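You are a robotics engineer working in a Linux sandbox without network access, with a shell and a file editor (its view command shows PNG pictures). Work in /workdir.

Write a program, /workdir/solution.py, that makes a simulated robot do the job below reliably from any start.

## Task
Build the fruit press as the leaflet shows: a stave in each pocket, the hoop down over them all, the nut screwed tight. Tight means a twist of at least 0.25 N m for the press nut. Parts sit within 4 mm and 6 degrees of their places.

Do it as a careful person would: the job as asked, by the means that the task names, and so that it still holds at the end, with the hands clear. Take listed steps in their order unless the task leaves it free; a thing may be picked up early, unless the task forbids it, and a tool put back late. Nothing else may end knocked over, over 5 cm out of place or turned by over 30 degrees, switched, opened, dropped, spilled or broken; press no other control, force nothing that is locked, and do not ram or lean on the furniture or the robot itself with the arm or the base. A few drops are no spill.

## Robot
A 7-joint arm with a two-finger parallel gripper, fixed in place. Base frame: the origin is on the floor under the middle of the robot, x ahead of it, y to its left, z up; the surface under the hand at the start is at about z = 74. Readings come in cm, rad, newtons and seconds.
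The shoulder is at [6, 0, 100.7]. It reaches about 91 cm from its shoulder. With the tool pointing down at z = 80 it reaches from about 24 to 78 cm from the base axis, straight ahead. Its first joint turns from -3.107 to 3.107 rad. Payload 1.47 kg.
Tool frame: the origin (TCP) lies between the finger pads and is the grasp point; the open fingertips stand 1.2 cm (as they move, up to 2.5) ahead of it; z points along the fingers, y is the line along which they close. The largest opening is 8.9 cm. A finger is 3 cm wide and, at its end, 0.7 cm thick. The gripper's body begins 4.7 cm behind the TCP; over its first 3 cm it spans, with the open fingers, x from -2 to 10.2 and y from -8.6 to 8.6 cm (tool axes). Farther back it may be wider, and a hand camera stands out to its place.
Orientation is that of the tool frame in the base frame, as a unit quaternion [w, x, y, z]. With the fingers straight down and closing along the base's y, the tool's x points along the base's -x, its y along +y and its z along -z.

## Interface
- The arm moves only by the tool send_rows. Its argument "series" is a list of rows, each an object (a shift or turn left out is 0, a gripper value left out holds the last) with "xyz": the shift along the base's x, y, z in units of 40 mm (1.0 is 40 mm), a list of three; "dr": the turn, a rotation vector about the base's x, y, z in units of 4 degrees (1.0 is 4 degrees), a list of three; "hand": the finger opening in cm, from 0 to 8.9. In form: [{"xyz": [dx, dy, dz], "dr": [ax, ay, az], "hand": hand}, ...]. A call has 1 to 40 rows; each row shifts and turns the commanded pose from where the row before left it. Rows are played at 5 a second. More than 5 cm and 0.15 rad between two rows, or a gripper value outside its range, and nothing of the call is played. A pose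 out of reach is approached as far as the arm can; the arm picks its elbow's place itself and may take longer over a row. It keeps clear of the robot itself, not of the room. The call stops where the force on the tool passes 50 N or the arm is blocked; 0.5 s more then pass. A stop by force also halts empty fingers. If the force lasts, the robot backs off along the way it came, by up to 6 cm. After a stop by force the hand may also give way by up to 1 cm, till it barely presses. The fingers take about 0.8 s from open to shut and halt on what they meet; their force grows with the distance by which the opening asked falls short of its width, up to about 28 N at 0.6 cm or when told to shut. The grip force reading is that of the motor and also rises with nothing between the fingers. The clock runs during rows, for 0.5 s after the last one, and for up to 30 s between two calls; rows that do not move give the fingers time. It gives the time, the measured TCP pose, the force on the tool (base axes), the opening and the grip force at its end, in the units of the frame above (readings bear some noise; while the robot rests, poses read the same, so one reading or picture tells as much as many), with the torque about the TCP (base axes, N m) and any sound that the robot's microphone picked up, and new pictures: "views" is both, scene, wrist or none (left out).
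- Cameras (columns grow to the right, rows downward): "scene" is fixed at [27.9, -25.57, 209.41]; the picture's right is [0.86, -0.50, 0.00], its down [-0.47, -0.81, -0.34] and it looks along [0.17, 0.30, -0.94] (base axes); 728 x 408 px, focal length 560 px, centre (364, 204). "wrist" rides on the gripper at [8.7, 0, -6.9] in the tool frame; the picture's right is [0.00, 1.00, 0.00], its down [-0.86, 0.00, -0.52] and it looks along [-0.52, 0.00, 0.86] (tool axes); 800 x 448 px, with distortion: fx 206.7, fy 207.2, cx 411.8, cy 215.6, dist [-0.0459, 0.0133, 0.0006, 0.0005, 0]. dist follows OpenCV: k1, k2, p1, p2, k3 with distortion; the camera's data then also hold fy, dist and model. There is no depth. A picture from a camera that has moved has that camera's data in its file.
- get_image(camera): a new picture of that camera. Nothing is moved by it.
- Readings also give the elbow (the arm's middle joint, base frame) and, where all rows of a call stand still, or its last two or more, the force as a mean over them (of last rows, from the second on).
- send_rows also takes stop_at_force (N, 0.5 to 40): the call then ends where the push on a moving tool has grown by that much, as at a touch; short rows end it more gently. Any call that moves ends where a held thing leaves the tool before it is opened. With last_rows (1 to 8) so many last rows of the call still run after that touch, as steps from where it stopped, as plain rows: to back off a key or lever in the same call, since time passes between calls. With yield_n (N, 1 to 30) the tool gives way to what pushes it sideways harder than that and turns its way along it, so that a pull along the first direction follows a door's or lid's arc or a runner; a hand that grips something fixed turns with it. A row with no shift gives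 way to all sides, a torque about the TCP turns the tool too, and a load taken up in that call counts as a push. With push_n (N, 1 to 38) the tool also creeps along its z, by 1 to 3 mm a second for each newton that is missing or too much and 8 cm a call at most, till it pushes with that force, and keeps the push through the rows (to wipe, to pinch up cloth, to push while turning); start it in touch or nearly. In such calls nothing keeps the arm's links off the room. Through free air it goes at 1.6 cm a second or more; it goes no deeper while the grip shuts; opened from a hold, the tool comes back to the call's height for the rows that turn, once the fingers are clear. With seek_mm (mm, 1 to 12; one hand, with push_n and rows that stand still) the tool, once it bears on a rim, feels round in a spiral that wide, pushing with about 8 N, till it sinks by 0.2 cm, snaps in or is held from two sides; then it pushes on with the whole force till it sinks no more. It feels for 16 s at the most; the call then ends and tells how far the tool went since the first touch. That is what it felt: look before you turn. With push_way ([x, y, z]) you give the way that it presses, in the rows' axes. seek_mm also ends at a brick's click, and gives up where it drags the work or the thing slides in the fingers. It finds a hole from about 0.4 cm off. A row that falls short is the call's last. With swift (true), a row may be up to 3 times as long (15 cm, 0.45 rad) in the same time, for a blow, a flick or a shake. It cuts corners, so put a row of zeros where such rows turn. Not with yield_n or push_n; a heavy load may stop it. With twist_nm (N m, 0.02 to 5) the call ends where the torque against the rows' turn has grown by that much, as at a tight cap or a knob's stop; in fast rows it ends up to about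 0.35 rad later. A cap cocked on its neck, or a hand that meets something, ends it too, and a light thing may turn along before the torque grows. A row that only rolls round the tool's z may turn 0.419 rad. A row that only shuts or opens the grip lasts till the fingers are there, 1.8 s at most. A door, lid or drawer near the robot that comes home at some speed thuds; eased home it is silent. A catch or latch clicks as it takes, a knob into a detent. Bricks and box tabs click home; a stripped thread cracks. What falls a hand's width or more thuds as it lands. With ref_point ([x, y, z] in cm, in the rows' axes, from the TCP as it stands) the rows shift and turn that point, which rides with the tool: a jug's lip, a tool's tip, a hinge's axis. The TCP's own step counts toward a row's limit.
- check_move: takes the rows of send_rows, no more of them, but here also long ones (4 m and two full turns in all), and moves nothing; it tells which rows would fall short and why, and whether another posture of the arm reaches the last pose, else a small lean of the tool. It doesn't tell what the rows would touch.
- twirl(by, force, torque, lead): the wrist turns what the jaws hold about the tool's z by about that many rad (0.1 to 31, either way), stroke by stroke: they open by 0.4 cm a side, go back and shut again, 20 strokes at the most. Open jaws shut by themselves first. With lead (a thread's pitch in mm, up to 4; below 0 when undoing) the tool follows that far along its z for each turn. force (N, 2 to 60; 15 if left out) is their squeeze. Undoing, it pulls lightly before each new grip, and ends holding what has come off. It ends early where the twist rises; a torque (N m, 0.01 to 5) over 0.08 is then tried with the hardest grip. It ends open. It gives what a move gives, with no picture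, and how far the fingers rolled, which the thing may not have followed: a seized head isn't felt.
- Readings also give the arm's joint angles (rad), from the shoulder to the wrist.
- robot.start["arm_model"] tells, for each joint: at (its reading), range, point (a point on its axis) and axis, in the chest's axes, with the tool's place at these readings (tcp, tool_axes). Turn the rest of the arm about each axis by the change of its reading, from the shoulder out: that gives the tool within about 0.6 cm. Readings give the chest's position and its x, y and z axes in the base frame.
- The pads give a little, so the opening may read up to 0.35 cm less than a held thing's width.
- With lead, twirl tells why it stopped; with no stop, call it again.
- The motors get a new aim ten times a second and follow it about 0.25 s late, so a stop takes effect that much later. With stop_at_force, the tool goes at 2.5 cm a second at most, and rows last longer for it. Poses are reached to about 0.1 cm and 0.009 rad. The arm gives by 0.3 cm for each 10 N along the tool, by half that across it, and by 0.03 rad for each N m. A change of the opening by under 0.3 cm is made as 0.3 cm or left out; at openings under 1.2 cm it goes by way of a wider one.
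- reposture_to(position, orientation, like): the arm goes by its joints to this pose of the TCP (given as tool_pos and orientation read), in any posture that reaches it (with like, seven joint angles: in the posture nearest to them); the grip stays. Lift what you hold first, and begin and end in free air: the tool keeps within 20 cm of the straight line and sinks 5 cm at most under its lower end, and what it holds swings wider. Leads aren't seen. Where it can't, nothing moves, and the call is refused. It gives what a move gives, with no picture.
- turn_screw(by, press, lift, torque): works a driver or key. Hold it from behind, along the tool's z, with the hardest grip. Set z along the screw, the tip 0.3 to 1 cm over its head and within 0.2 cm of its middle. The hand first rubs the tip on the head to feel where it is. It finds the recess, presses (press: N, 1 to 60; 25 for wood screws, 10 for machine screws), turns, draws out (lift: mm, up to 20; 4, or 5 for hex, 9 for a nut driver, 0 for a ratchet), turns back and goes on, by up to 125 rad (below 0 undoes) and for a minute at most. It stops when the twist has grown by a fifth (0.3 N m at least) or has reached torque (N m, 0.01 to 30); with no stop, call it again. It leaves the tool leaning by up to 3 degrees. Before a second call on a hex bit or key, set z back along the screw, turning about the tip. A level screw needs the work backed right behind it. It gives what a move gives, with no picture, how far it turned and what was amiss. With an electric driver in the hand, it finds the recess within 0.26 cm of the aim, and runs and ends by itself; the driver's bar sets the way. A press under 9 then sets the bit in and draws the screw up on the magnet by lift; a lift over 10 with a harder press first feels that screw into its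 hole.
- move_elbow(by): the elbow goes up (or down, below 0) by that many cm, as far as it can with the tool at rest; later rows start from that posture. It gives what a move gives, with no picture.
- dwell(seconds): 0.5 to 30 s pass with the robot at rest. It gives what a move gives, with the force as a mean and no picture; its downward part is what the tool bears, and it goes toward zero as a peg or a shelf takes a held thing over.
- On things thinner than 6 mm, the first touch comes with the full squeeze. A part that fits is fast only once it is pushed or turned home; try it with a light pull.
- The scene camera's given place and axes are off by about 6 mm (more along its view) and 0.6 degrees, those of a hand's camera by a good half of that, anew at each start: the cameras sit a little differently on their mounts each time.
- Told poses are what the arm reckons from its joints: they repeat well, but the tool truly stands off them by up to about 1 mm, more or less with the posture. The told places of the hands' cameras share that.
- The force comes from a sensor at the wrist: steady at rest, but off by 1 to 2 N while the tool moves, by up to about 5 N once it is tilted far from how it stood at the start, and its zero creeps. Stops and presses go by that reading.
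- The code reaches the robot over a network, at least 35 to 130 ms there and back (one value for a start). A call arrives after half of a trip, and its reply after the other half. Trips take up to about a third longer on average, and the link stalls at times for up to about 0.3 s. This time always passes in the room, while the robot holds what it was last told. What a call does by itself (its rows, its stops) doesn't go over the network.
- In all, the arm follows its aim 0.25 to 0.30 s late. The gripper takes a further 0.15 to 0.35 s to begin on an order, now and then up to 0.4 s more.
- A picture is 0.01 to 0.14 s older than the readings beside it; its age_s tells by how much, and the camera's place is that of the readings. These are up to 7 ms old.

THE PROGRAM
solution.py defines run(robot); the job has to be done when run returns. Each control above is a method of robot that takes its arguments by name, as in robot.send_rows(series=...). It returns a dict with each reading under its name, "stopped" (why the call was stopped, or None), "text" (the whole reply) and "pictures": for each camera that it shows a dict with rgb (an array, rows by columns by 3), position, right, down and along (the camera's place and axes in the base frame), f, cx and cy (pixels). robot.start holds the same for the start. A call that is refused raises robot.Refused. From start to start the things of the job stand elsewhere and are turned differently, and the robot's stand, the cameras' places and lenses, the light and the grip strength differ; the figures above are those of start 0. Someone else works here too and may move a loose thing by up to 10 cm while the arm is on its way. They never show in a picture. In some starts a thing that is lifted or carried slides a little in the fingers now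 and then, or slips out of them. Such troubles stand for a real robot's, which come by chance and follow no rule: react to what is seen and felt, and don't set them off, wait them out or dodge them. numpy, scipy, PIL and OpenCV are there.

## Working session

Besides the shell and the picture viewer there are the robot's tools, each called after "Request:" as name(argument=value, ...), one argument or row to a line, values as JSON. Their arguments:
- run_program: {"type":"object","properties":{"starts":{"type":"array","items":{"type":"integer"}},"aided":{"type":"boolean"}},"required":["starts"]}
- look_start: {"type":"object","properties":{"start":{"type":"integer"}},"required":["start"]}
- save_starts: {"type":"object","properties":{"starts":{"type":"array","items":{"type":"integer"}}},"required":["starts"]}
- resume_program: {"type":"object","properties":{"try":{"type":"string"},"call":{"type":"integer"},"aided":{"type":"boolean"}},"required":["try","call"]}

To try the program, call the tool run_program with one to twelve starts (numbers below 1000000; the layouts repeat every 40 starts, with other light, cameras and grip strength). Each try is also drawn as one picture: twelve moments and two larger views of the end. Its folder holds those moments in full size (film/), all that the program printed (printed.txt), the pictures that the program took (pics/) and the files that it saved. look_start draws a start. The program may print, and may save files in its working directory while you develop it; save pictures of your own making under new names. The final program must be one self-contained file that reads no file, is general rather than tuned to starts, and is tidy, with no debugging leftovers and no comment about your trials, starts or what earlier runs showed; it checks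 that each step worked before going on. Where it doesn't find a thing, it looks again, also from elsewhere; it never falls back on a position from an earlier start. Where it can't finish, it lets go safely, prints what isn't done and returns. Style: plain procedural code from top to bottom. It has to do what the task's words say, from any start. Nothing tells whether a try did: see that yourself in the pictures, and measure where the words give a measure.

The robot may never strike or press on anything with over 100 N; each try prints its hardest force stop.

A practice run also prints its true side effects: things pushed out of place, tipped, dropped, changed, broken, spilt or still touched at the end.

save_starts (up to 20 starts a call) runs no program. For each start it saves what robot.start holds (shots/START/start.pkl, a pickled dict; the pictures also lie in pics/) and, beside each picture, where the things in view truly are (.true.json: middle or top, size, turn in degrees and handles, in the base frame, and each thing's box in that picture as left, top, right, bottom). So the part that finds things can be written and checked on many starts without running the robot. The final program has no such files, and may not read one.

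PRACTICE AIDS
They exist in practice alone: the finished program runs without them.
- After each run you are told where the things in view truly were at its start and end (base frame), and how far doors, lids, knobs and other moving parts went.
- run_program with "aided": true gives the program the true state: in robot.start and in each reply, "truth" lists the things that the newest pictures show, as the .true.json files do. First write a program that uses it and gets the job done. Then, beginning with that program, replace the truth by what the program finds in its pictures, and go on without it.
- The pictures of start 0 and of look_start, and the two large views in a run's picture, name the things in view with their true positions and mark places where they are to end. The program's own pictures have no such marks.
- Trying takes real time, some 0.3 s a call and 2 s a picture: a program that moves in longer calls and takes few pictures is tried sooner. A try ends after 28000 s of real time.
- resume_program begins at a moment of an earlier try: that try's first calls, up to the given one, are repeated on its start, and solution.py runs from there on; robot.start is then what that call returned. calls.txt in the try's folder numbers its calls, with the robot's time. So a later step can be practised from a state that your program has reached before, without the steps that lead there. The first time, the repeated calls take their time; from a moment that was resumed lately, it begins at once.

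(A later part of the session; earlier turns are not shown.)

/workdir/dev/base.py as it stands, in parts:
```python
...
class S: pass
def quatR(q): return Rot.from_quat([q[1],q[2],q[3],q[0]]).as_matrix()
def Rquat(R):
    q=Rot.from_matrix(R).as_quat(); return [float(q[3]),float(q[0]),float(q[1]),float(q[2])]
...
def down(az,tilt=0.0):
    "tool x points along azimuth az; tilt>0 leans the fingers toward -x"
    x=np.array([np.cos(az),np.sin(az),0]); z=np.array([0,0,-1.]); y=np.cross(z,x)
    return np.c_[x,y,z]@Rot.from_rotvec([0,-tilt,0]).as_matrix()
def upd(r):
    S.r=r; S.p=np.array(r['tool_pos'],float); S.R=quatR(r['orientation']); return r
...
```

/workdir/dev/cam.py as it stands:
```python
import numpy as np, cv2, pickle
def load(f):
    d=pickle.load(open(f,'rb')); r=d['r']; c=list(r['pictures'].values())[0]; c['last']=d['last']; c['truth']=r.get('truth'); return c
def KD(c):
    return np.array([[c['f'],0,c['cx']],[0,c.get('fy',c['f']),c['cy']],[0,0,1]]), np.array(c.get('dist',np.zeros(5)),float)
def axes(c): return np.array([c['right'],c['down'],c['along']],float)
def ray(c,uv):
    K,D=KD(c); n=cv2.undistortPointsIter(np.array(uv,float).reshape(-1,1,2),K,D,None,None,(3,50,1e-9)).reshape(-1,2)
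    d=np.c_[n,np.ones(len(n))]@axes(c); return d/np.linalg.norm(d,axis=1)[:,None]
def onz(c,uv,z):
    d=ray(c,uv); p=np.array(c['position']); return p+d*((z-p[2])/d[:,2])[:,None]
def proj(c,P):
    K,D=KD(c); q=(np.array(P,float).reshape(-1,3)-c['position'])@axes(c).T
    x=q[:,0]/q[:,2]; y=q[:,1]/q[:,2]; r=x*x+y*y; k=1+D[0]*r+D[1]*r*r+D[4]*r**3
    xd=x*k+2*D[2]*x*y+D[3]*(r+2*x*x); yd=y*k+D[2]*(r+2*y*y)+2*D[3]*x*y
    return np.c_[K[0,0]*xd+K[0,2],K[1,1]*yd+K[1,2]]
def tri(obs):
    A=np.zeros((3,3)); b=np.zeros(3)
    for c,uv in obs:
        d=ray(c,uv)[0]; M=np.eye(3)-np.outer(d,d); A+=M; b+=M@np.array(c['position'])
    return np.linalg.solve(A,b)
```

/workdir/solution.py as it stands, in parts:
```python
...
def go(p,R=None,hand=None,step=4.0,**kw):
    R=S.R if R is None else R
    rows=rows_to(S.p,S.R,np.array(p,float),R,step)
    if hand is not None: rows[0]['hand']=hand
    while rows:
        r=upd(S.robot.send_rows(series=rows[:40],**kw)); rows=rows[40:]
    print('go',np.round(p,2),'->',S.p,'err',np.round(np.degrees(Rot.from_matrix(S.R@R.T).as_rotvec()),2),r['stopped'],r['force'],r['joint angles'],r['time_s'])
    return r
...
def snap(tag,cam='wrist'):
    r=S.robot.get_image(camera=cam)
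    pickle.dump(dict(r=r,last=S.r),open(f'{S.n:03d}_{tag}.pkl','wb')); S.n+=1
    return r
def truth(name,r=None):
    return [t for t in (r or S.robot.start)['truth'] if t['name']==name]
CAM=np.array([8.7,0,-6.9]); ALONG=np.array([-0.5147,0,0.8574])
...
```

View /workdir/dev/v.png

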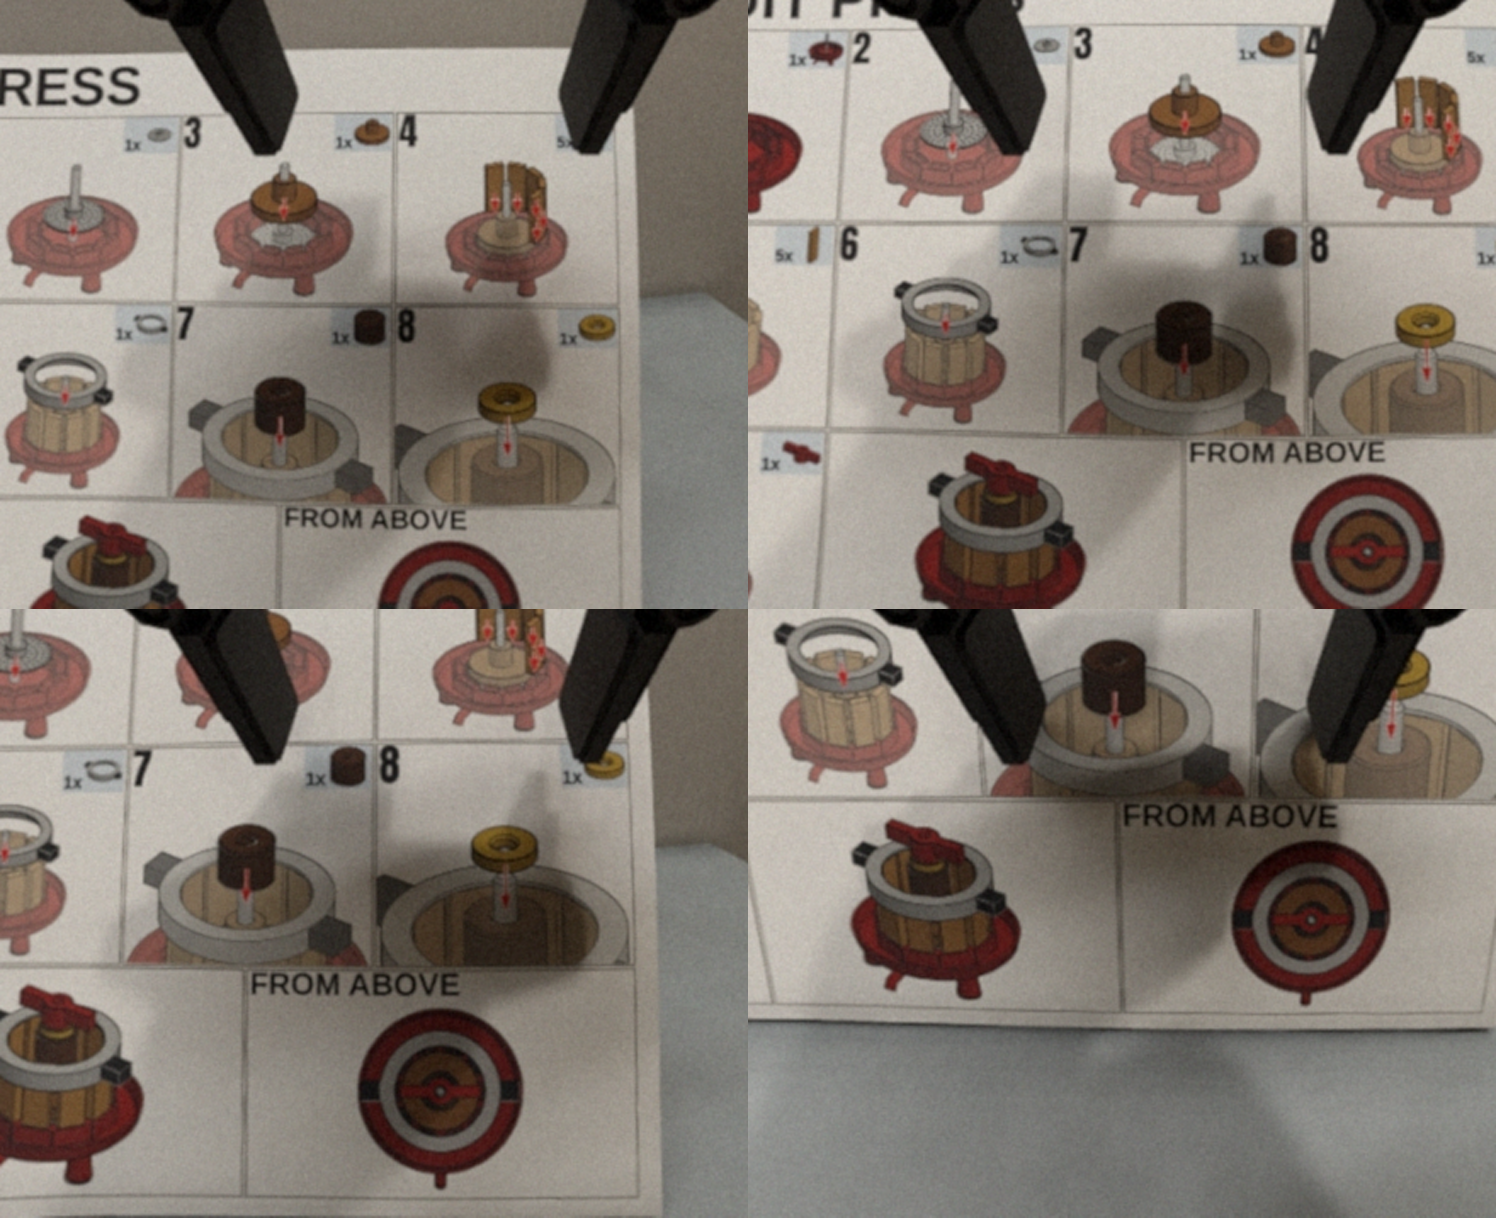

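```bash
cd /workdir; cat > dev/kin.py <<'E'
class Arm: pass
def arm_setup(start):
    m=start['arm_model']; C=np.array(start['chest axes'],float).T; o=np.array(start['chest position'],float)
    Arm.at=np.array(m['at']); Arm.range=np.array(m['range'])
    Arm.point=np.array(m['point'])@C.T+o; a=np.array(m['axis'])@C.T; Arm.axis=a/np.linalg.norm(a,axis=1)[:,None]
    Arm.tcp=C@np.array(m['tcp'])+o; Arm.R=C@Rot.from_matrix(np.array(m['tool_axes']).T).as_matrix()
def fk(q,full=False):
    R=np.eye(3); t=np.zeros(3); P=[]; A=[]
    Q=Rot.from_rotvec(Arm.axis*(np.asarray(q)-Arm.at)[:,None]).as_matrix()
    for i in range(7):
        P.append(R@Arm.point[i]+t); A.append(R@Arm.axis[i])
        t=t+R@(Arm.point[i]-Q[i]@Arm.point[i]); R=R@Q[i]
    p=R@Arm.tcp+t
    if full: return p,R@Arm.R,np.array(P),np.array(A)
    return p,R@Arm.R
def ik(p,R,q=None):
    if q is None:
        az=np.arctan2(p[1],p[0]-6); 
        q=np.array([az,0.3,0,1.6,0,1.2,(az-np.arctan2(R[1,0],R[0,0])+np.pi)%(2*np.pi)-np.pi])
    q=np.array(q,float)
    for it in range(80):
        p1,R1,P,A=fk(q,True)
        e=np.r_[p-p1,20*Rot.from_matrix(R@R1.T).as_rotvec()]
        if np.linalg.norm(e)<0.01 and it>8: break
        J=np.vstack([np.cross(A,p1-P).T,20*A.T])
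        Ji=J.T@np.linalg.inv(J@J.T+1.0*np.eye(6))
        g=np.zeros(7); g[2]=-0.5*q[2]
        d=Ji@e+(g-np.linalg.pinv(J)@(J@g))*(it<30)
        q=np.clip(q+d/max(1,np.abs(d).max()/0.3),Arm.range[:,0]+0.03,Arm.range[:,1]-0.03)
    return q,np.linalg.norm(e)
def repo(p,R):
    q,e=ik(np.array(p,float),R)
    r=upd(S.robot.reposture_to(position=[float(x) for x in p],orientation=Rquat(R),like=q.tolist()))
    print('repo',np.round(p,2),round(e,2),q.round(2),'->',S.p,'err',np.round(np.degrees(Rot.from_matrix(S.R@R.T).as_rotvec()),2),r['stopped'],r['joint angles'],r['time_s'])
    return r
E
cat dev/base.py dev/kin.py > dev/lib.py; python3 -c "
import sys; sys.path.insert(0,'dev')
from lib import *
import glob
st=pickle.load(open('shots/4/start.pkl','rb')); arm_setup(st)
for f in sorted(glob.glob('runs/00[45]*/*.pkl'))[::2]:
    r=pickle.load(open(f,'rb'))['last']; p,R=fk(r['joint angles']); print((p-r['tool_pos']).round(2), np.degrees(Rot.from_matrix(R@quatR(r['orientation']).T).as_rotvec()).round(2))
p,R,P,A=fk(np.zeros(7),True); print(p.round(2),R.round(3),P.round(2),A.round(3),sep='\n')
for z in (76,80,85,92):
  for t in (0,10,20,30,40,50):
    lo,hi=40,100
    for k in range(10):
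        m=(lo+hi)/2
        if ik(np.array([6+m,0,z]),down(0,-np.radians(t)))[1]<0.05: lo=m
        else: hi=m
    print(z,t,round(lo,1),end=' | ')
  print()
print(down(0,-0.5))
"
```

```text
[-0.04  0.02 -0.04] [-0.05  0.12  0.19]
[-0.09  0.05 -0.03] [0.1  0.06 0.21]
[ 0.02 -0.01 -0.07] [0.   0.04 0.07]
[ 0.01 -0.01  0.04] [-0.12 -0.05  0.01]
[ 0.01 -0.04  0.06] [0.06 0.01 0.01]
[ 0.04 -0.01  0.  ] [-0.01  0.04 -0.05]
[ 0.03 -0.06 -0.06] [ 0.   -0.02 -0.07]
[-4.1000e+00  1.0000e-02  1.8894e+02]
[[-1. -0.  0.]
 [ 0. -1. -0.]
 [ 0. -0.  1.]]
[[ 6.0000e+00  1.0000e-02  1.0071e+02]
 [ 6.0000e+00  1.0000e-02  1.0071e+02]
 [ 6.0000e+00  1.0000e-02  1.3001e+02]
 [ 1.1250e+01  1.0000e-02  1.3001e+02]
 [ 3.5000e+00  1.0000e-02  1.6426e+02]
 [ 3.5000e+00  1.0000e-02  1.6426e+02]
 [-4.1000e+00  0.0000e+00  1.7396e+02]]
[[ 0.  0.  1.]
 [ 0.  1.  0.]
 [-0. -0.  1.]
 [ 0.  1.  0.]
 [ 0. -0.  1.]
 [-0.  1.  0.]
 [ 0. -0.  1.]]
76 0 72.5 | 76 10 76.7 | 76 20 80.4 | 76 30 83.5 | 76 40 85.7 | 76 50 87.0 | 
80 0 72.4 | 80 10 76.7 | 80 20 80.5 | 80 30 83.8 | 80 40 86.2 | 80 50 87.8 | 
85 0 71.9 | 85 10 76.3 | 85 20 80.3 | 85 30 83.8 | 85 40 86.6 | 85 50 88.5 | 
92 0 70.5 | 92 10 75.1 | 92 20 79.4 | 92 30 83.2 | 92 40 86.4 | 92 50 88.7 | 
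[[ 0.87758256  0.          0.47942554]
 [ 0.         -1.          0.        ]
 [ 0.47942554  0.         -0.87758256]]
```

```bash
cd /workdir; cat dev/lib.py > solution.py; cat >> solution.py <<'E'
def swing(target,dist,az,tilt,lift=0):
    R=down(az,tilt); p=np.array(target)-R@ALONG*dist-R@CAM
    if lift:
        go([S.p[0],S.p[1],max(S.p[2],lift)]); go([p[0],p[1],max(p[2],lift)],R)
    go(p,R)
def run(robot):
    S.robot=robot; upd(robot.start); arm_setup(robot.start)
    t=truth('press pan')[0]; y=np.radians(t['yaw']); pan=np.array(t['centre'])+0.8*np.array([-np.sin(y),np.cos(y),0]); pan[2]=78
    a0=np.arctan2(pan[1],pan[0]-6)
    repo([pan[0],pan[1],105],down(a0))
    for da,d,tl in ((0,30,-0.54),(0,24,-0.54),(0,24,0),(1,24,0),(2,24,0),(1.57,24,-0.3),(1.57,24,0.4),(0.5,24,0.3),(-0.5,24,0),(-1.57,24,-0.3),(-1.57,24,0.4),(-2.3,24,0),(-1,24,0)):
        swing(pan,d,a0+da,tl); snap('pan')
    for da in (-1.5,0,1.5):
        R=down(a0+da)
        go([pan[0],pan[1],93],R); snap('pan'); go([pan[0],pan[1],85.5],R); snap('panlow'); go(np.array([pan[0],pan[1],85.5])-5*R[:,0],R); snap('panlow'); go([S.p[0],S.p[1],93],R)
    # side view of pan
    swing(pan+[0,0,3],21,a0+1.2,0.8,95); snap('panside')
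    go(S.p+[0,0,12])
    st=np.array([t['centre'] for t in truth('stave')]); c=st.mean(0); ys=np.radians(truth('stave')[0]['yaw'])
    go([c[0],c[1],100],down(ys))
    for da,d,tl in ((0,25,-0.54),(0,18,0),(1.57,18,0),(0.8,18,0),(-1.57,18,0),(-1.57,20,0.6),(0,20,0.6)):
        swing(c,d,ys+da,tl); snap('staves')
    go(S.p+[0,0,15],down(ys))
    go([pan[0],pan[1],103],down(a0))
    for name in ('strainer disc','pressing plate','spacer block','thrust washer','nut','basket hoop'):
        c=np.array(truth(name)[0]['centre']) if name!='nut' else np.array([59.5,-10.5,76])
        a=np.arctan2(c[1],c[0]-6)
        views=((0,16.5,-0.54),(0,16,0),(1.57,16,0),(-1.57,16,0),(-1.57,16,0.5))
        if name=='basket hoop': views=((0,20,-0.54),(0,17,-0.54),(0,17,-0.9),(-2.5,18,0.3),(-2.5,20,0.6))
        for da,d,tl in views:
            swing(c,d,a+da,tl,93); snap(name.split()[0])
    go(S.p+[0,0,15])
E
```

```text
(no output)
```

Request:
run_program(
  starts=[4],
  aided=true,
)

```text
start 4: the program ran to its end; ended at 234 s after 191 calls; force stops 0; side effects: none; picture: runs/006_start4/film.png
truly, at the start (base frame, cm): press pan middle [48.6, 24.1, 81.3], turned 154.0 degrees; stave middle [17.2, 39.0, 78.8], turned 48.0 degrees; stave middle [20.1, 42.4, 78.8], turned 48.0 degrees; stave middle [23.1, 45.8, 78.8], turned 48.0 degrees; stave middle [22.0, 34.8, 78.8], turned 48.0 degrees; stave middle [24.9, 38.2, 78.8], turned 48.0 degrees; stave middle [27.9, 41.5, 78.8], turned 48.0 degrees; stave middle [26.7, 30.5, 78.8], turned 48.0 degrees; stave middle [29.7, 33.9, 78.8], turned 48.0 degrees; stave middle [32.7, 37.3, 78.8], turned 48.0 degrees; stave middle [30.9, 44.9, 78.8], turned 48.0 degrees; basket hoop middle [80.7, 6.8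, 75.9], turned -20.0 degrees; strainer disc middle [59.1, 7.1, 75.7], turned 123.0 degrees; pressing plate middle [67.8, -2.6, 77.1], turned -50.0 degrees; spacer block middle [51.1, 2.2, 76.6], turned -50.0 degrees; thrust washer middle [56.0, -1.7, 75.4], turned -30.0 degrees
truly, at the end (base frame, cm): press pan middle [48.6, 24.1, 81.3], turned 154.0 degrees; stave middle [17.2, 39.0, 78.8], turned 48.0 degrees; stave middle [20.1, 42.4, 78.8], turned 48.0 degrees; stave middle [23.1, 45.8, 78.8], turned 48.0 degrees; stave middle [22.0, 34.8, 78.8], turned 48.0 degrees; stave middle [24.9, 38.2, 78.8], turned 48.0 degrees; stave middle [27.9, 41.5, 78.8], turned 48.0 degrees; stave middle [26.7, 30.5, 78.8], turned 48.0 degrees; stave middle [29.7, 33.9, 78.8], turned 48.0 degrees; stave middle [32.7, 37.3, 78.8], turned 48.0 degrees; stave middle [30.9, 44.9, 78.8], turned 48.0 degrees; basket hoop middle [80.7, 6.8, 75.9], turned -20.0 degrees; strainer disc middle [59.1, 7.1, 75.7], turned 123.0 degrees; pressing plate middle [67.8, -2.6, 77.1], turned -50.0 degrees; spacer block middle [51.1, 2.2, 76.6], turned -50.0 degrees; thrust washer middle [56.0, -1.7, 75.4], turned -30.0 degrees
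15] err [0.08 0.03 0.09] None [-0.2, -0.2, -0.1] [-1.459, 1.623, 1.648, 1.74, -1.161, 1.429, 2.028] 207.5
go [ 58.94 -13.38  93.  ] -> [ 58.93 -13.26  93.07] err [-0.1  -0.05 -0.09] None [-0.3, 0.1, -0.1] [-1.417, 1.485, 1.808, 1.658, -1.018, 1.562, 2.077] 208.9
go [76.81  6.45 93.  ] -> [76.95  6.39 93.08] err [-0.08 -0.42 -0.12] None [-0.4, 0.2, 0.0] [-0.82, 1.356, 1.632, 1.543, -1.7, 1.206, 0.698] 212.7
go [76.81  6.45 85.51] -> [76.84  6.43 85.54] err [ 0.01  0.06 -0.08] None [-0.1, 0.1, 0.1] [-0.829, 1.456, 1.543, 1.58, -1.812, 1.126, 0.745] 213.7
go [76.84  6.43 93.  ] -> [76.71  6.39 92.89] err [-0.    0.11  0.  ] None [0.0, -0.1, -0.5] [-0.82, 1.368, 1.644, 1.545, -1.705, 1.225, 0.696] 214.9
go [76.81  6.45 93.  ] -> [76.88  6.45 93.04] err [ 0.    0.17 -0.08] None [-0.1, 0.0, -0.2] [-0.815, 1.368, 1.646, 1.538, -1.703, 1.225, 0.695] 215.7
go [76.81  6.45 82.51] -> [76.78  6.5  82.49] err [ 0.12 -0.05 -0.06] None [-0.2, 0.3, -0.2] [-0.829, 1.496, 1.504, 1.585, -1.861, 1.087, 0.764] 216.9
go [76.78  6.5  93.  ] -> [76.81  6.43 92.98] err [-0.    0.11  0.  ] None [0.0, 0.1, -0.2] [-0.82, 1.365, 1.642, 1.543, -1.703, 1.22, 0.698] 218.2
go [74.74  6.26 93.  ] -> [74.7   6.31 92.99] err [-0.03 -0.18 -0.13] None [-0.1, 0.2, -0.4] [-1.051, 1.414, 1.581, 1.892, -2.15, 0.929, 1.016] 219.5
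go [74.74  6.26 80.71] -> [74.78  6.26 80.68] err [-0.03 -0.18 -0.13] None [-0.1, -0.1, -0.1] [-1.018, 1.564, 1.386, 1.848, -2.424, 0.824, 1.138] 221.0
go [74.78  6.26 93.  ] -> [74.76  6.22 93.  ] err [-0.   0.1  0. ] None [-0.1, 0.1, -0.4] [-1.049, 1.412, 1.581, 1.888, -2.145, 0.929, 1.012] 222.5
go [78.42  4.75 93.  ] -> [78.33  4.75 93.01] err [-0.32 -0.06  0.18] None [-0.3, 0.4, 0.1] [-0.538, 1.504, 1.92, 1.002, -1.63, 1.611, 2.873] 227.3
go [78.42  4.75 83.89] -> [78.45  4.76 83.98] err [-0.14 -0.34 -0.3 ] None [-0.2, -0.2, 0.2] [-0.606, 1.658, 1.85, 1.126, -1.707, 1.487, 2.904] 228.5
go [78.45  4.76 93.  ] -> [78.4   4.78 92.97] err [0. 0. 0.] None [-0.3, 0.0, -0.2] [-0.539, 1.517, 1.932, 1.011, -1.644, 1.611, 2.882] 229.9
go [75.42  2.05 93.  ] -> [75.44  1.99 93.05] err [ 0.15 -0.11  0.16] None [-0.1, -0.1, -0.2] [-0.909, 1.745, 1.977, 1.513, -1.663, 1.368, 2.944] 231.3
go [75.42  2.05 83.46] -> [75.39  2.14 83.41] err [-0.05  0.09  0.11] None [-0.2, 0.1, 0.1] [-0.983, 1.768, 1.735, 1.555, -1.653, 1.141, 2.93] 232.5
go [75.39  2.14 98.41] -> [75.38  2.13 98.34] err [-0.14  0.06 -0.02] None [-0.2, 0.2, -0.4] [-0.908, 1.553, 1.922, 1.447, -1.484, 1.335, 2.95] 234.0
```

```bash
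cd /workdir; python3 - <<'E'
import re
for l in open('runs/006_start4/printed.txt').read().split('\n')[:62]:
    m=re.findall(r'\[[^\]]*\]',l)
    if m: print(l[:4],m[0],m[-1],l.split()[-1])
E
ls runs/006_start4/*.pkl | xargs -n1 basename | tr '\n' ' '
cat >> dev/cam.py <<'E'
def crop(c,P,half,size=500,gain=1.0):
    u=proj(c,P)[0]; d=np.dot(np.array(P)-c['position'],c['along']); h=half*c['f']/d; s=size/(2*h)
    M=np.array([[s,0,size/2-s*u[0]],[0,s,size/2-s*u[1]]])
    im=cv2.warpAffine(np.ascontiguousarray(c['rgb'][:,:,::-1]),M,(size,size),flags=cv2.INTER_CUBIC)
    if gain!=1: im=(255*(im/255.)**(1/gain)).astype(np.uint8)
    return im,M
def sheet(ims,cols,f='dev/v.png'):
    ims=list(ims)
    while len(ims)%cols: ims.append(np.zeros_like(ims[0]))
    cv2.imwrite(f,np.vstack([np.hstack(ims[i:i+cols]) for i in range(0,len(ims),cols)]))
E
python3 -c "
import sys,glob; sys.path.insert(0,'dev')
from cam import *
F=sorted(glob.glob('runs/006*/*.pkl'))
sheet([crop(load(F[i]),[48.25,23.4,78.5],11,520,1.4)[0] for i in (1,2,6,13,14,22)],3)
"
```

```text
repo [ 48.25  23.38 105.  ] [0.611, 0.007, -0.105, 1.794, 0.0, 1.339, 0.002] 3.5
go [ [44.84 21.49 97.61] [0.513, -0.4, -0.009, 2.627, -0.005, 0.377, 0.002] 5.1
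go [ [44.84 21.49 91.61] [0.513, -0.262, -0.007, 2.714, -0.002, 0.154, 0.0] 6.2
go [ [51.45 25.15 91.68] [0.51, 0.206, -0.003, 1.934, -0.002, 0.995, 0.0] 8.0
go [ [48.49 27.03 91.68] [0.461, 0.162, 0.113, 1.993, -0.03, 0.986, -0.918] 10.3
go [ [45.31 25.55 91.68] [0.4, 0.058, 0.18, 2.128, -0.017, 0.96, -1.916] 12.6
go [ [48.52 22.9  92.15] [0.276, 0.12, 0.098, 2.044, 0.335, 1.047, -1.88] 14.2
go [ [44.05 30.99 89.18] [0.644, 0.257, 0.209, 1.958, -0.471, 1.124, -0.979] 16.1
go [ [52.28 29.74 89.99] [0.567, 0.557, 0.068, 1.442, -0.145, 1.428, -0.333] 18.7
go [ [51.9  23.4  91.68] [0.532, 0.202, -0.066, 1.937, 0.019, 1.007, 0.452] 21.0
go [ [47.98 23.86 92.15] [0.73, 0.12, -0.091, 2.044, -0.337, 1.045, 1.885] 23.4
go [ [52.46 15.78 89.18] [0.405, 0.26, -0.255, 1.958, 0.492, 1.131, 0.958] 25.3
go [ [47.44 19.82 91.68] [0.648, 0.023, -0.206, 2.166, 0.003, 0.955, 2.239] 27.4
go [ [51.46 21.65 91.68] [0.571, 0.164, -0.129, 1.99, 0.023, 0.995, 0.925] 30.3
go [ [48.25 23.38 93.  ] [0.63, 0.08, -0.127, 2.056, 0.012, 1.004, 1.492] 31.8
go [ [48.25 23.38 85.5 ] [0.62, 0.194, -0.117, 2.15, 0.031, 0.801, 1.477] 32.8
go [ [45.52 27.57 85.5 ] [0.684, 0.188, -0.075, 2.155, 0.017, 0.799, 1.593] 33.9
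go [ [45.45 27.66 93.  ] [0.681, 0.075, -0.072, 2.061, 0.005, 1.002, 1.602] 35.0
go [ [48.25 23.38 93.  ] [0.55, 0.082, -0.044, 2.054, 0.003, 1.004, -0.002] 38.0
go [ [48.25 23.38 85.5 ] [0.611, 0.194, -0.11, 2.149, 0.028, 0.806, -0.028] 39.2
go [ [43.87 20.96 85.5 ] [0.614, 0.044, -0.106, 2.339, 0.005, 0.759, 0.0] 40.3
go [ [43.85 21.05 93.  ] [0.606, -0.08, -0.098, 2.241, -0.01, 0.981, 0.012] 41.4
go [ [48.25 23.38 93.  ] [0.578, 0.086, -0.077, 2.051, 0.01, 1.007, -1.51] 44.4
go [ [48.25 23.38 85.5 ] [0.569, 0.192, -0.065, 2.15, 0.019, 0.803, -1.513] 45.5
go [ [50.35 18.85 85.5 ] [0.496, 0.19, -0.099, 2.154, 0.03, 0.799, -1.625] 46.6
go [ [50.4 18.8 93. ] [0.494, 0.077, -0.093, 2.061, 0.002, 1.002, -1.602] 47.7
go [ [50.33 18.86 95.  ] [0.492, 0.056, -0.091, 2.026, 0.0, 1.058, -1.6] 48.5
go [ [46.98 32.73 95.  ] [0.976, 0.665, -0.066, 1.257, -0.513, 1.805, -0.768] 50.7
go [ [46.98 32.73 87.22] [0.956, 0.731, -0.054, 1.36, -0.508, 1.655, -0.682] 51.7
go [ [47.05 32.66 99.35] [0.97, 0.641, -0.056, 1.176, -0.531, 1.894, -0.815] 53.0
go [ [ 25.52  38.83 100.  ] [1.033, -0.14, 0.068, 2.1, 0.014, 1.182, 0.258] 55.4
go [ [22.91 35.93 93.41] [0.977, -0.499, 0.197, 2.812, -0.258, 0.318, 0.567] 57.0
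go [ [25.9  39.25 87.33] [1.056, 0.035, 0.044, 2.29, 0.003, 0.82, 0.258] 58.6
go [ [25.1  39.21 87.33] [1.009, 0.016, 0.106, 2.314, 0.0, 0.808, -1.297] 61.9
go [ [25.48 39.39 87.33] [1.0, 0.031, 0.112, 2.295, -0.003, 0.82, -0.522] 63.8
go [ [25.94 38.45 87.33] [0.97, 0.012, 0.119, 2.318, 0.002, 0.815, 1.826] 68.3
go [ [30.8  34.08 86.36] [0.75, 0.079, -0.068, 2.325, 0.735, 0.984, 0.916] 70.0
go [ [30.27 44.11 86.36] [0.922, 0.74, 0.14, 1.288, 0.028, 1.712, 0.216] 73.3
go [ [ 30.31  44.   101.34] [0.909, 0.084, 0.164, 1.808, -0.016, 1.251, 0.237] 75.1
go [ [ 48.25  23.38 103.  ] [0.599, 0.014, -0.096, 1.845, 0.007, 1.283, -0.005] 77.1
go [ [ 48.25  23.42 102.98] [0.6, 0.012, -0.096, 1.845, 0.005, 1.283, -0.003] 77.9
go [ [55.23  6.58 93.  ] [0.38, -0.124, -0.264, 2.525, -0.127, 0.194, 0.101] 79.8
go [ [55.23  6.58 81.81] [0.035, 0.206, 0.169, 2.564, 0.344, -0.176, -0.298] 81.0
go [ [55.24  6.59 93.  ] [0.424, -0.124, -0.304, 2.52, -0.131, 0.206, 0.096] 82.3
go [ [58.64  7.04 93.  ] [0.501, 0.253, -0.403, 1.855, 0.112, 1.052, -0.075] 83.9
go [ [58.64  7.04 82.52] [0.459, 0.407, -0.353, 1.97, 0.197, 0.798, -0.134] 85.1
go [ [58.63  6.97 93.  ] [0.475, 0.248, -0.375, 1.857, 0.108, 1.052, -0.073] 86.4
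go [ [59.16  6.64 93.  ] [0.288, 0.257, -0.182, 1.831, 0.054, 1.063, -1.618] 89.6
go [ [59.16  6.64 82.52] [0.326, 0.403, -0.218, 1.953, 0.115, 0.796, -1.66] 90.8
go [ [59.13  6.59 93.  ] [0.328, 0.251, -0.223, 1.843, 0.059, 1.054, -1.623] 92.1
go [ [59.04  7.56 93.  ] [-0.841, 1.543, 1.983, 1.726, -1.478, 1.97, -3.056] 96.8
go [ [59.04  7.56 82.52] [-0.778, 1.677, 2.096, 1.73, -1.606, 2.105, -3.061] 97.6
go [ [59.06  7.25 93.  ] [-0.778, 1.672, 2.098, 1.726, -1.602, 2.107, -3.061] 98.5
go [ [59.48  4.26 93.  ] [-0.778, 1.672, 2.098, 1.726, -1.602, 2.107, -3.061] 99.3
go [ [59.48  4.26 81.91] [-0.778, 1.672, 2.098, 1.726, -1.602, 2.107, -3.061] 100.1
go [ [59.07  7.22 93.  ] [-0.778, 1.672, 2.098, 1.726, -1.602, 2.107, -3.061] 101.0
go [ [63.9  -2.44 93.  ] [-0.778, 1.672, 2.098, 1.726, -1.602, 2.107, -3.061] 101.9
go [ [63.9  -2.44 83.21] [-0.778, 1.672, 2.098, 1.726, -1.602, 2.107, -3.061] 102.7
go [ [59.07  7.21 93.  ] [-0.778, 1.672, 2.098, 1.726, -1.602, 2.107, -3.061] 103.5
go [ [67.34 -2.58 93.  ] [-0.778, 1.672, 2.098, 1.726, -1.602, 2.107, -3.061] 104.3
go [ [67.34 -2.58 83.92] [-0.812, 1.607, 2.039, 1.726, -1.539, 2.04, -3.061] 105.2
go [ [59.08  7.21 93.  ] [-0.812, 1.609, 2.04, 1.726, -1.539, 2.04, -3.061] 106.0
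000_pan.pkl 001_pan.pkl 002_pan.pkl 003_pan.pkl 004_pan.pkl 005_pan.pkl 006_pan.pkl 007_pan.pkl 008_pan.pkl 009_pan.pkl 010_pan.pkl 011_pan.pkl 012_pan.pkl 013_pan.pkl 014_panlow.pkl 015_panlow.pkl 016_pan.pkl 017_panlow.pkl 018_panlow.pkl 019_pan.pkl 020_panlow.pkl 021_panlow.pkl 022_panside.pkl 023_staves.pkl 024_staves.pkl 025_staves.pkl 026_staves.pkl 027_staves.pkl 028_staves.pkl 029_staves.pkl 030_strainer.pkl 031_strainer.pkl 032_strainer.pkl 033_strainer.pkl 034_strainer.pkl 035_pressing.pkl 036_pressing.pkl 037_pressing.pkl 038_pressing.pkl 039_pressing.pkl 040_spacer.pkl 041_spacer.pkl 042_spacer.pkl 043_spacer.pkl 044_spacer.pkl 045_thrust.pkl 046_thrust.pkl 047_thrust.pkl 048_thrust.pkl 049_thrust.pkl 050_nut.pkl 051_nut.pkl 052_nut.pkl 053_nut.pkl 054_nut.pkl 055_basket.pkl 056_basket.pkl 057_basket.pkl 058_basket.pkl 059_basket.pkl 
```

View /workdir/dev/v.png

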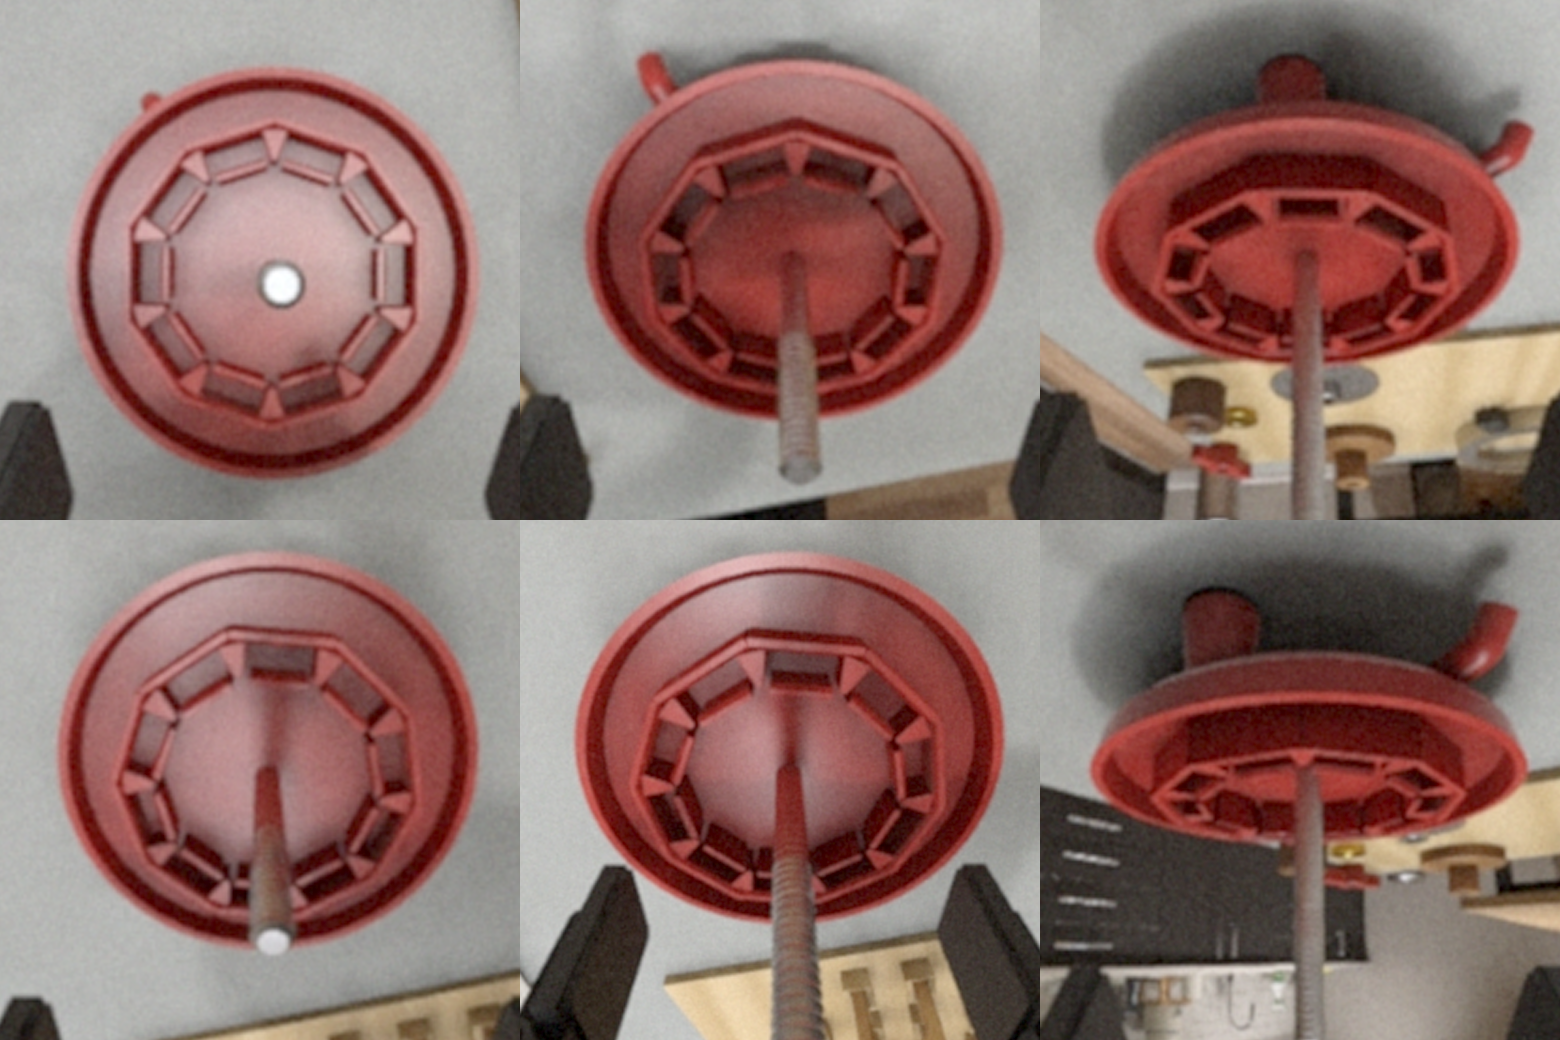

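```bash
cd /workdir; python3 -c "
import sys,glob; sys.path.insert(0,'dev')
from cam import *
F=sorted(glob.glob('runs/006*/*.pkl'))
sheet([crop(load(F[i]),[25.5,38.8,78.8],13,520,1.2)[0] for i in (23,24,25,26,28,29)],3)
P={'strainer':[59.1,7.1,75.7],'pressing':[67.8,-2.6,77.1],'spacer':[51.1,2.2,76.6],'thrust':[56,-1.7,75.4],'nut':[59.5,-10.5,76],'basket':[80.7,6.8,75.9]}
ims=[]
for i in (30,31,32,35,36,37,40,41,42,45,46,47,50,51,52,54,55,56,58,59):
    n=F[i].split('_')[-1][:-4]; ims.append(crop(load(F[i]),P[n],{'basket':10,'thrust':4,'spacer':4}.get(n,6.5),310,1.3)[0])
sheet(ims,5,'dev/v2.png')
"
```

```text
(no output)
```

View /workdir/dev/v.png

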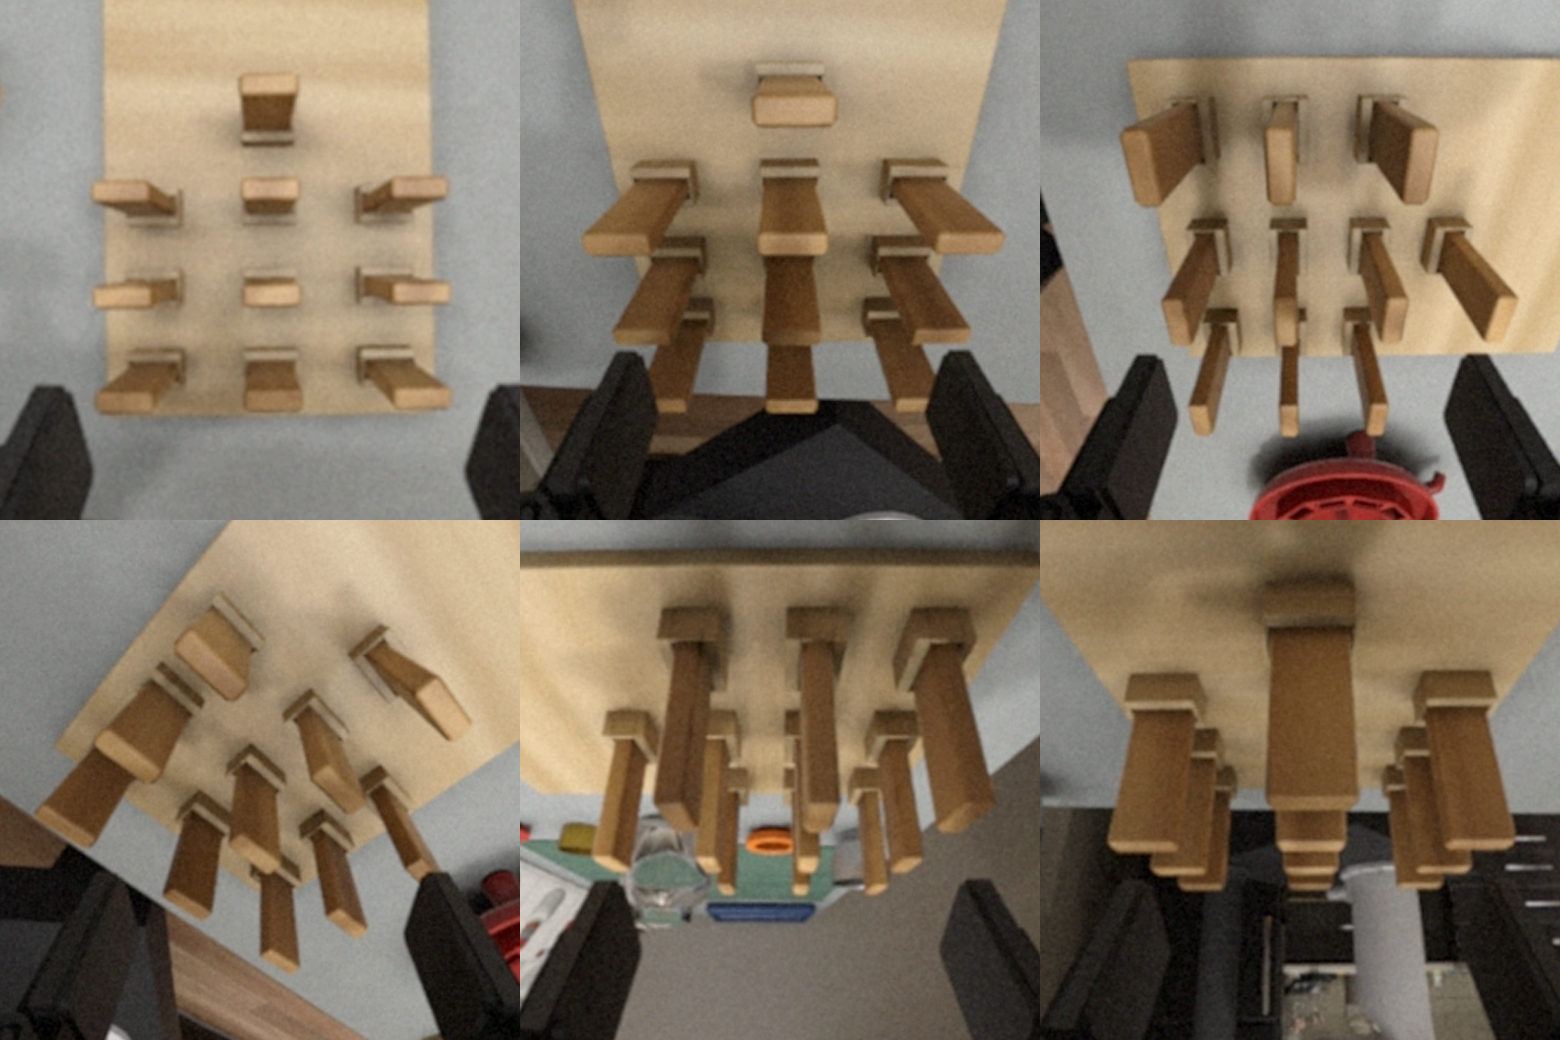

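View /workdir/dev/v2.png

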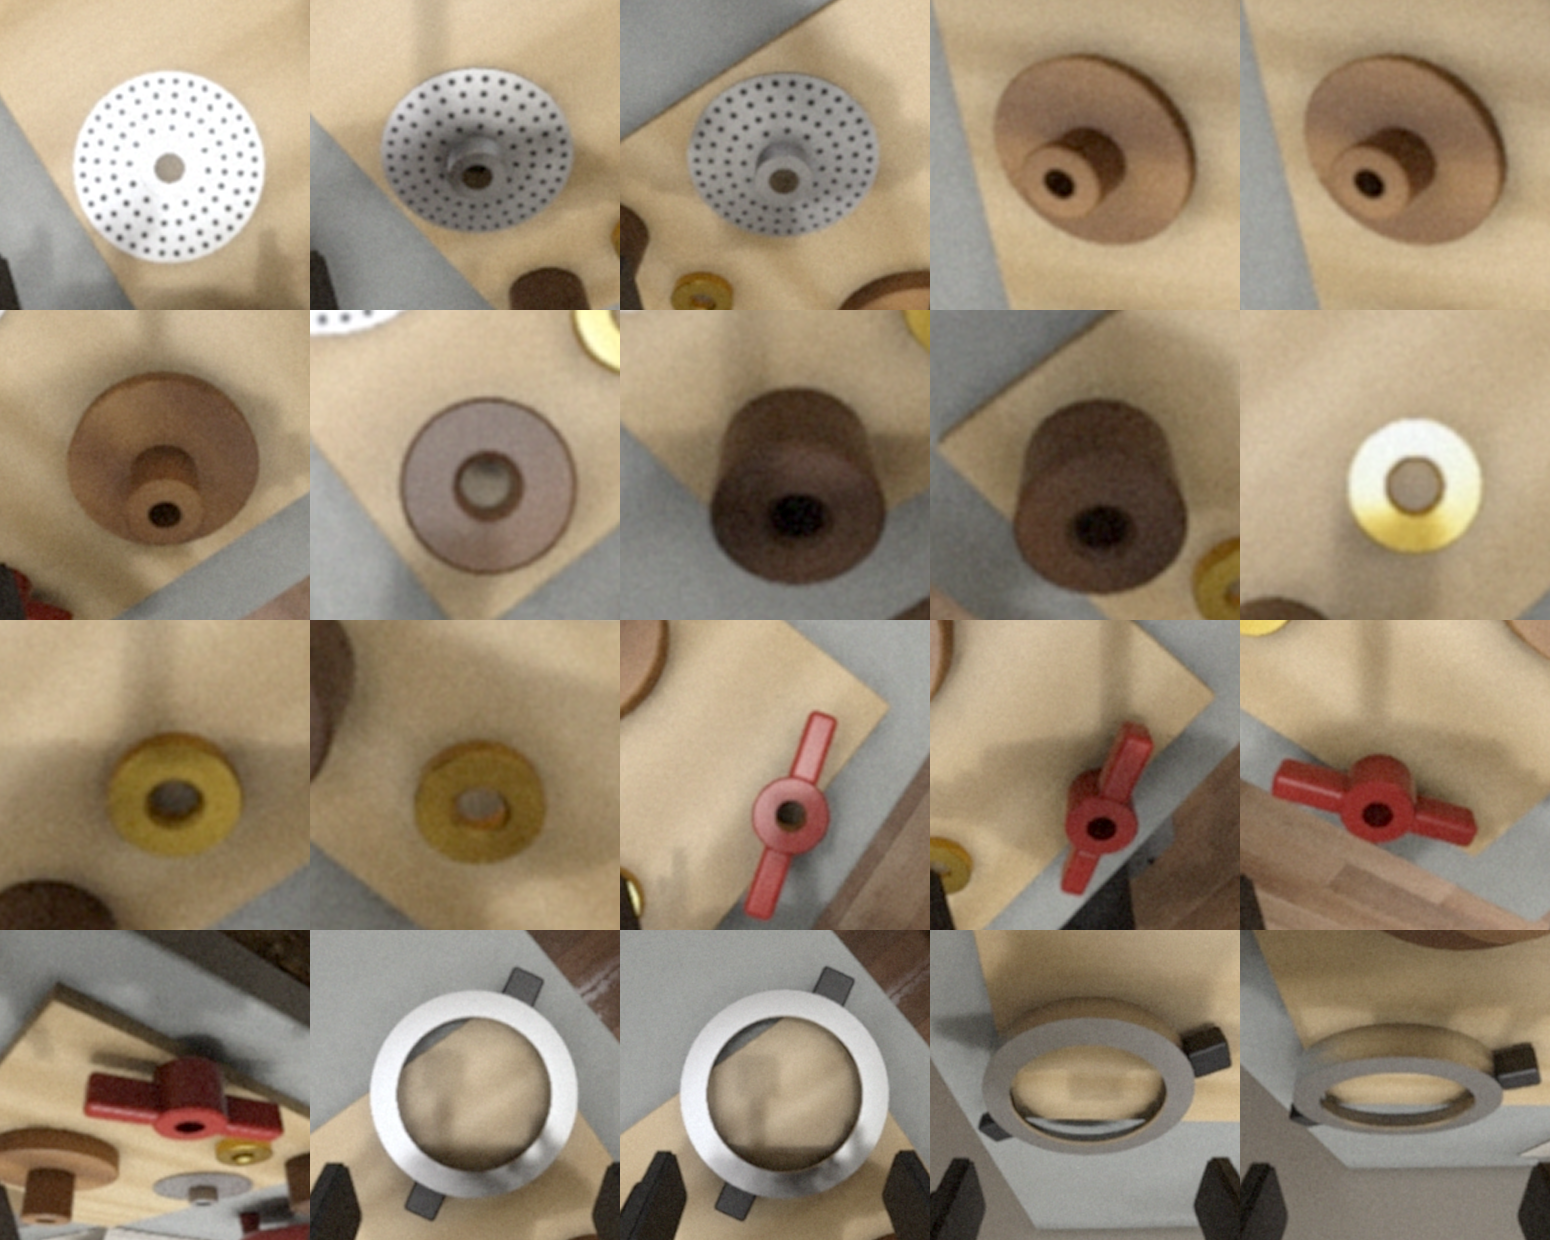

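```bash
cd /workdir; cat > dev/ba.py <<'E'
import sys,glob; sys.path.insert(0,'dev')
from cam import *
from scipy.spatial.transform import Rotation as Rot
from scipy.optimize import least_squares
F=sorted(glob.glob('runs/006*/*.pkl')); C=[load(f) for f in F]
def corr(c,x):
    d=dict(c); A=axes(c); A=Rot.from_matrix(A).as_matrix(); d['position']=np.array(c['position'])+x[:3]@A; A=Rot.from_rotvec(x[3:6]).as_matrix()@A
    d['right'],d['down'],d['along']=A
    if len(x)>6: d['f']=c['f']*(1+x[6]); d['fy']=c['fy']*(1+x[6]); d['cx']=c['cx']+x[7]; d['cy']=c['cy']+x[8]
    return d
sift=cv2.SIFT_create(contrastThreshold=0.02)
K=[]
for c in C:
    g=cv2.cvtColor(c['rgb'],cv2.COLOR_RGB2GRAY); m=np.full(g.shape,255,np.uint8); m[385:]=0; m[255:,130:335]=0; m[255:,480:690]=0
    k,d=sift.detectAndCompute(g,m); K.append((np.array([p.pt for p in k])-0.25,d))
M=[]; bf=cv2.BFMatcher()
for i in range(len(C)):
    for j in range(i):
        b=np.array(C[i]['position'])-C[j]['position']
        if np.linalg.norm(b)<1 : continue
        m=[(a.queryIdx,a.trainIdx) for a,b2 in bf.knnMatch(K[i][1],K[j][1],k=2) if a.distance<0.65*b2.distance]
        if len(m)<6: continue
        m=np.array(m); M.append((i,j,K[i][0][m[:,0]],K[j][0][m[:,1]]))
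def res(x,M):
    D=[corr(c,x) for c in C]; o=[]
    for i,j,u,v in M:
        a=ray(D[i],u); b=ray(D[j],v); t=D[i]['position']-D[j]['position']
        n1=np.cross(t,a); n2=np.cross(t,b)
        o.append(206*np.sum(n1*b,1)/np.sqrt((n1**2).sum(1)+(n2**2).sum(1)))
    return np.concatenate(o)
x=np.zeros(6); print(len(res(x,M)),np.median(abs(res(x,M))))
s=least_squares(res,x,args=(M,),loss='cauchy',f_scale=1.0,x_scale=[1,1,1,.02,.02,.02]); print(s.x.round(4),np.median(abs(s.fun)))
np.save('dev/cal4.npy',s.x)
s=least_squares(res,np.r_[s.x,0,0,0],args=(M,),loss='cauchy',f_scale=1.0,x_scale=[1,1,1,.02,.02,.02,.01,1,1]); print(s.x.round(4),np.median(abs(s.fun)))
for c in C[:22:3]:
    r=c['last']; q=r['orientation']; R=Rot.from_quat([*q[1:],q[0]]).as_matrix(); print((R.T@(np.array(c['position'])-r['tool_pos'])).round(3),(axes(c)@R).round(4).ravel())
E
python3 dev/ba.py
```

```text
17444 19.611216030917504
[-0.3311 -0.5929  0.0847  0.0014 -0.0023 -0.0027] 19.48175160076676
[-0.3336 -0.6389 -0.0921  0.0009 -0.0025 -0.0018  0.0093 -0.0136 -0.5363] 19.440327291908503
[ 8.678  0.17  -6.97 ] [ 0.0013  1.      0.0023 -0.8563  0.0023 -0.5165 -0.5165 -0.0013  0.8563]
[ 8.512  0.065 -7.007] [ 4.000e-04  1.000e+00 -1.500e-03 -8.569e-01 -4.000e-04 -5.154e-01
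 -5.155e-01  1.400e-03  8.569e-01]
[ 8.603 -0.105 -6.853] [ 1.100e-03  1.000e+00 -2.000e-03 -8.547e-01 -2.000e-04 -5.189e-01
 -5.190e-01  2.300e-03  8.548e-01]
[ 8.829 -0.012 -6.898] [ 5.000e-04  1.000e+00 -2.000e-04 -8.565e-01  4.000e-04 -5.162e-01
 -5.162e-01  4.000e-04  8.564e-01]
[ 8.819  0.109 -6.978] [ 1.600e-03  1.000e+00 -6.000e-04 -8.563e-01  1.100e-03 -5.166e-01
 -5.165e-01  1.400e-03  8.563e-01]
[ 8.841  0.044 -6.955] [-0.000e+00  1.000e+00  6.000e-04 -8.553e-01  3.000e-04 -5.182e-01
 -5.182e-01 -6.000e-04  8.552e-01]
[ 8.609  0.208 -6.944] [-1.300e-03  1.000e+00  1.200e-03 -8.565e-01 -5.000e-04 -5.161e-01
 -5.162e-01 -1.700e-03  8.566e-01]
[ 8.505 -0.017 -6.952] [ 1.300e-03  1.000e+00 -1.300e-03 -8.551e-01  5.000e-04 -5.185e-01
 -5.186e-01  1.800e-03  8.550e-01]
```

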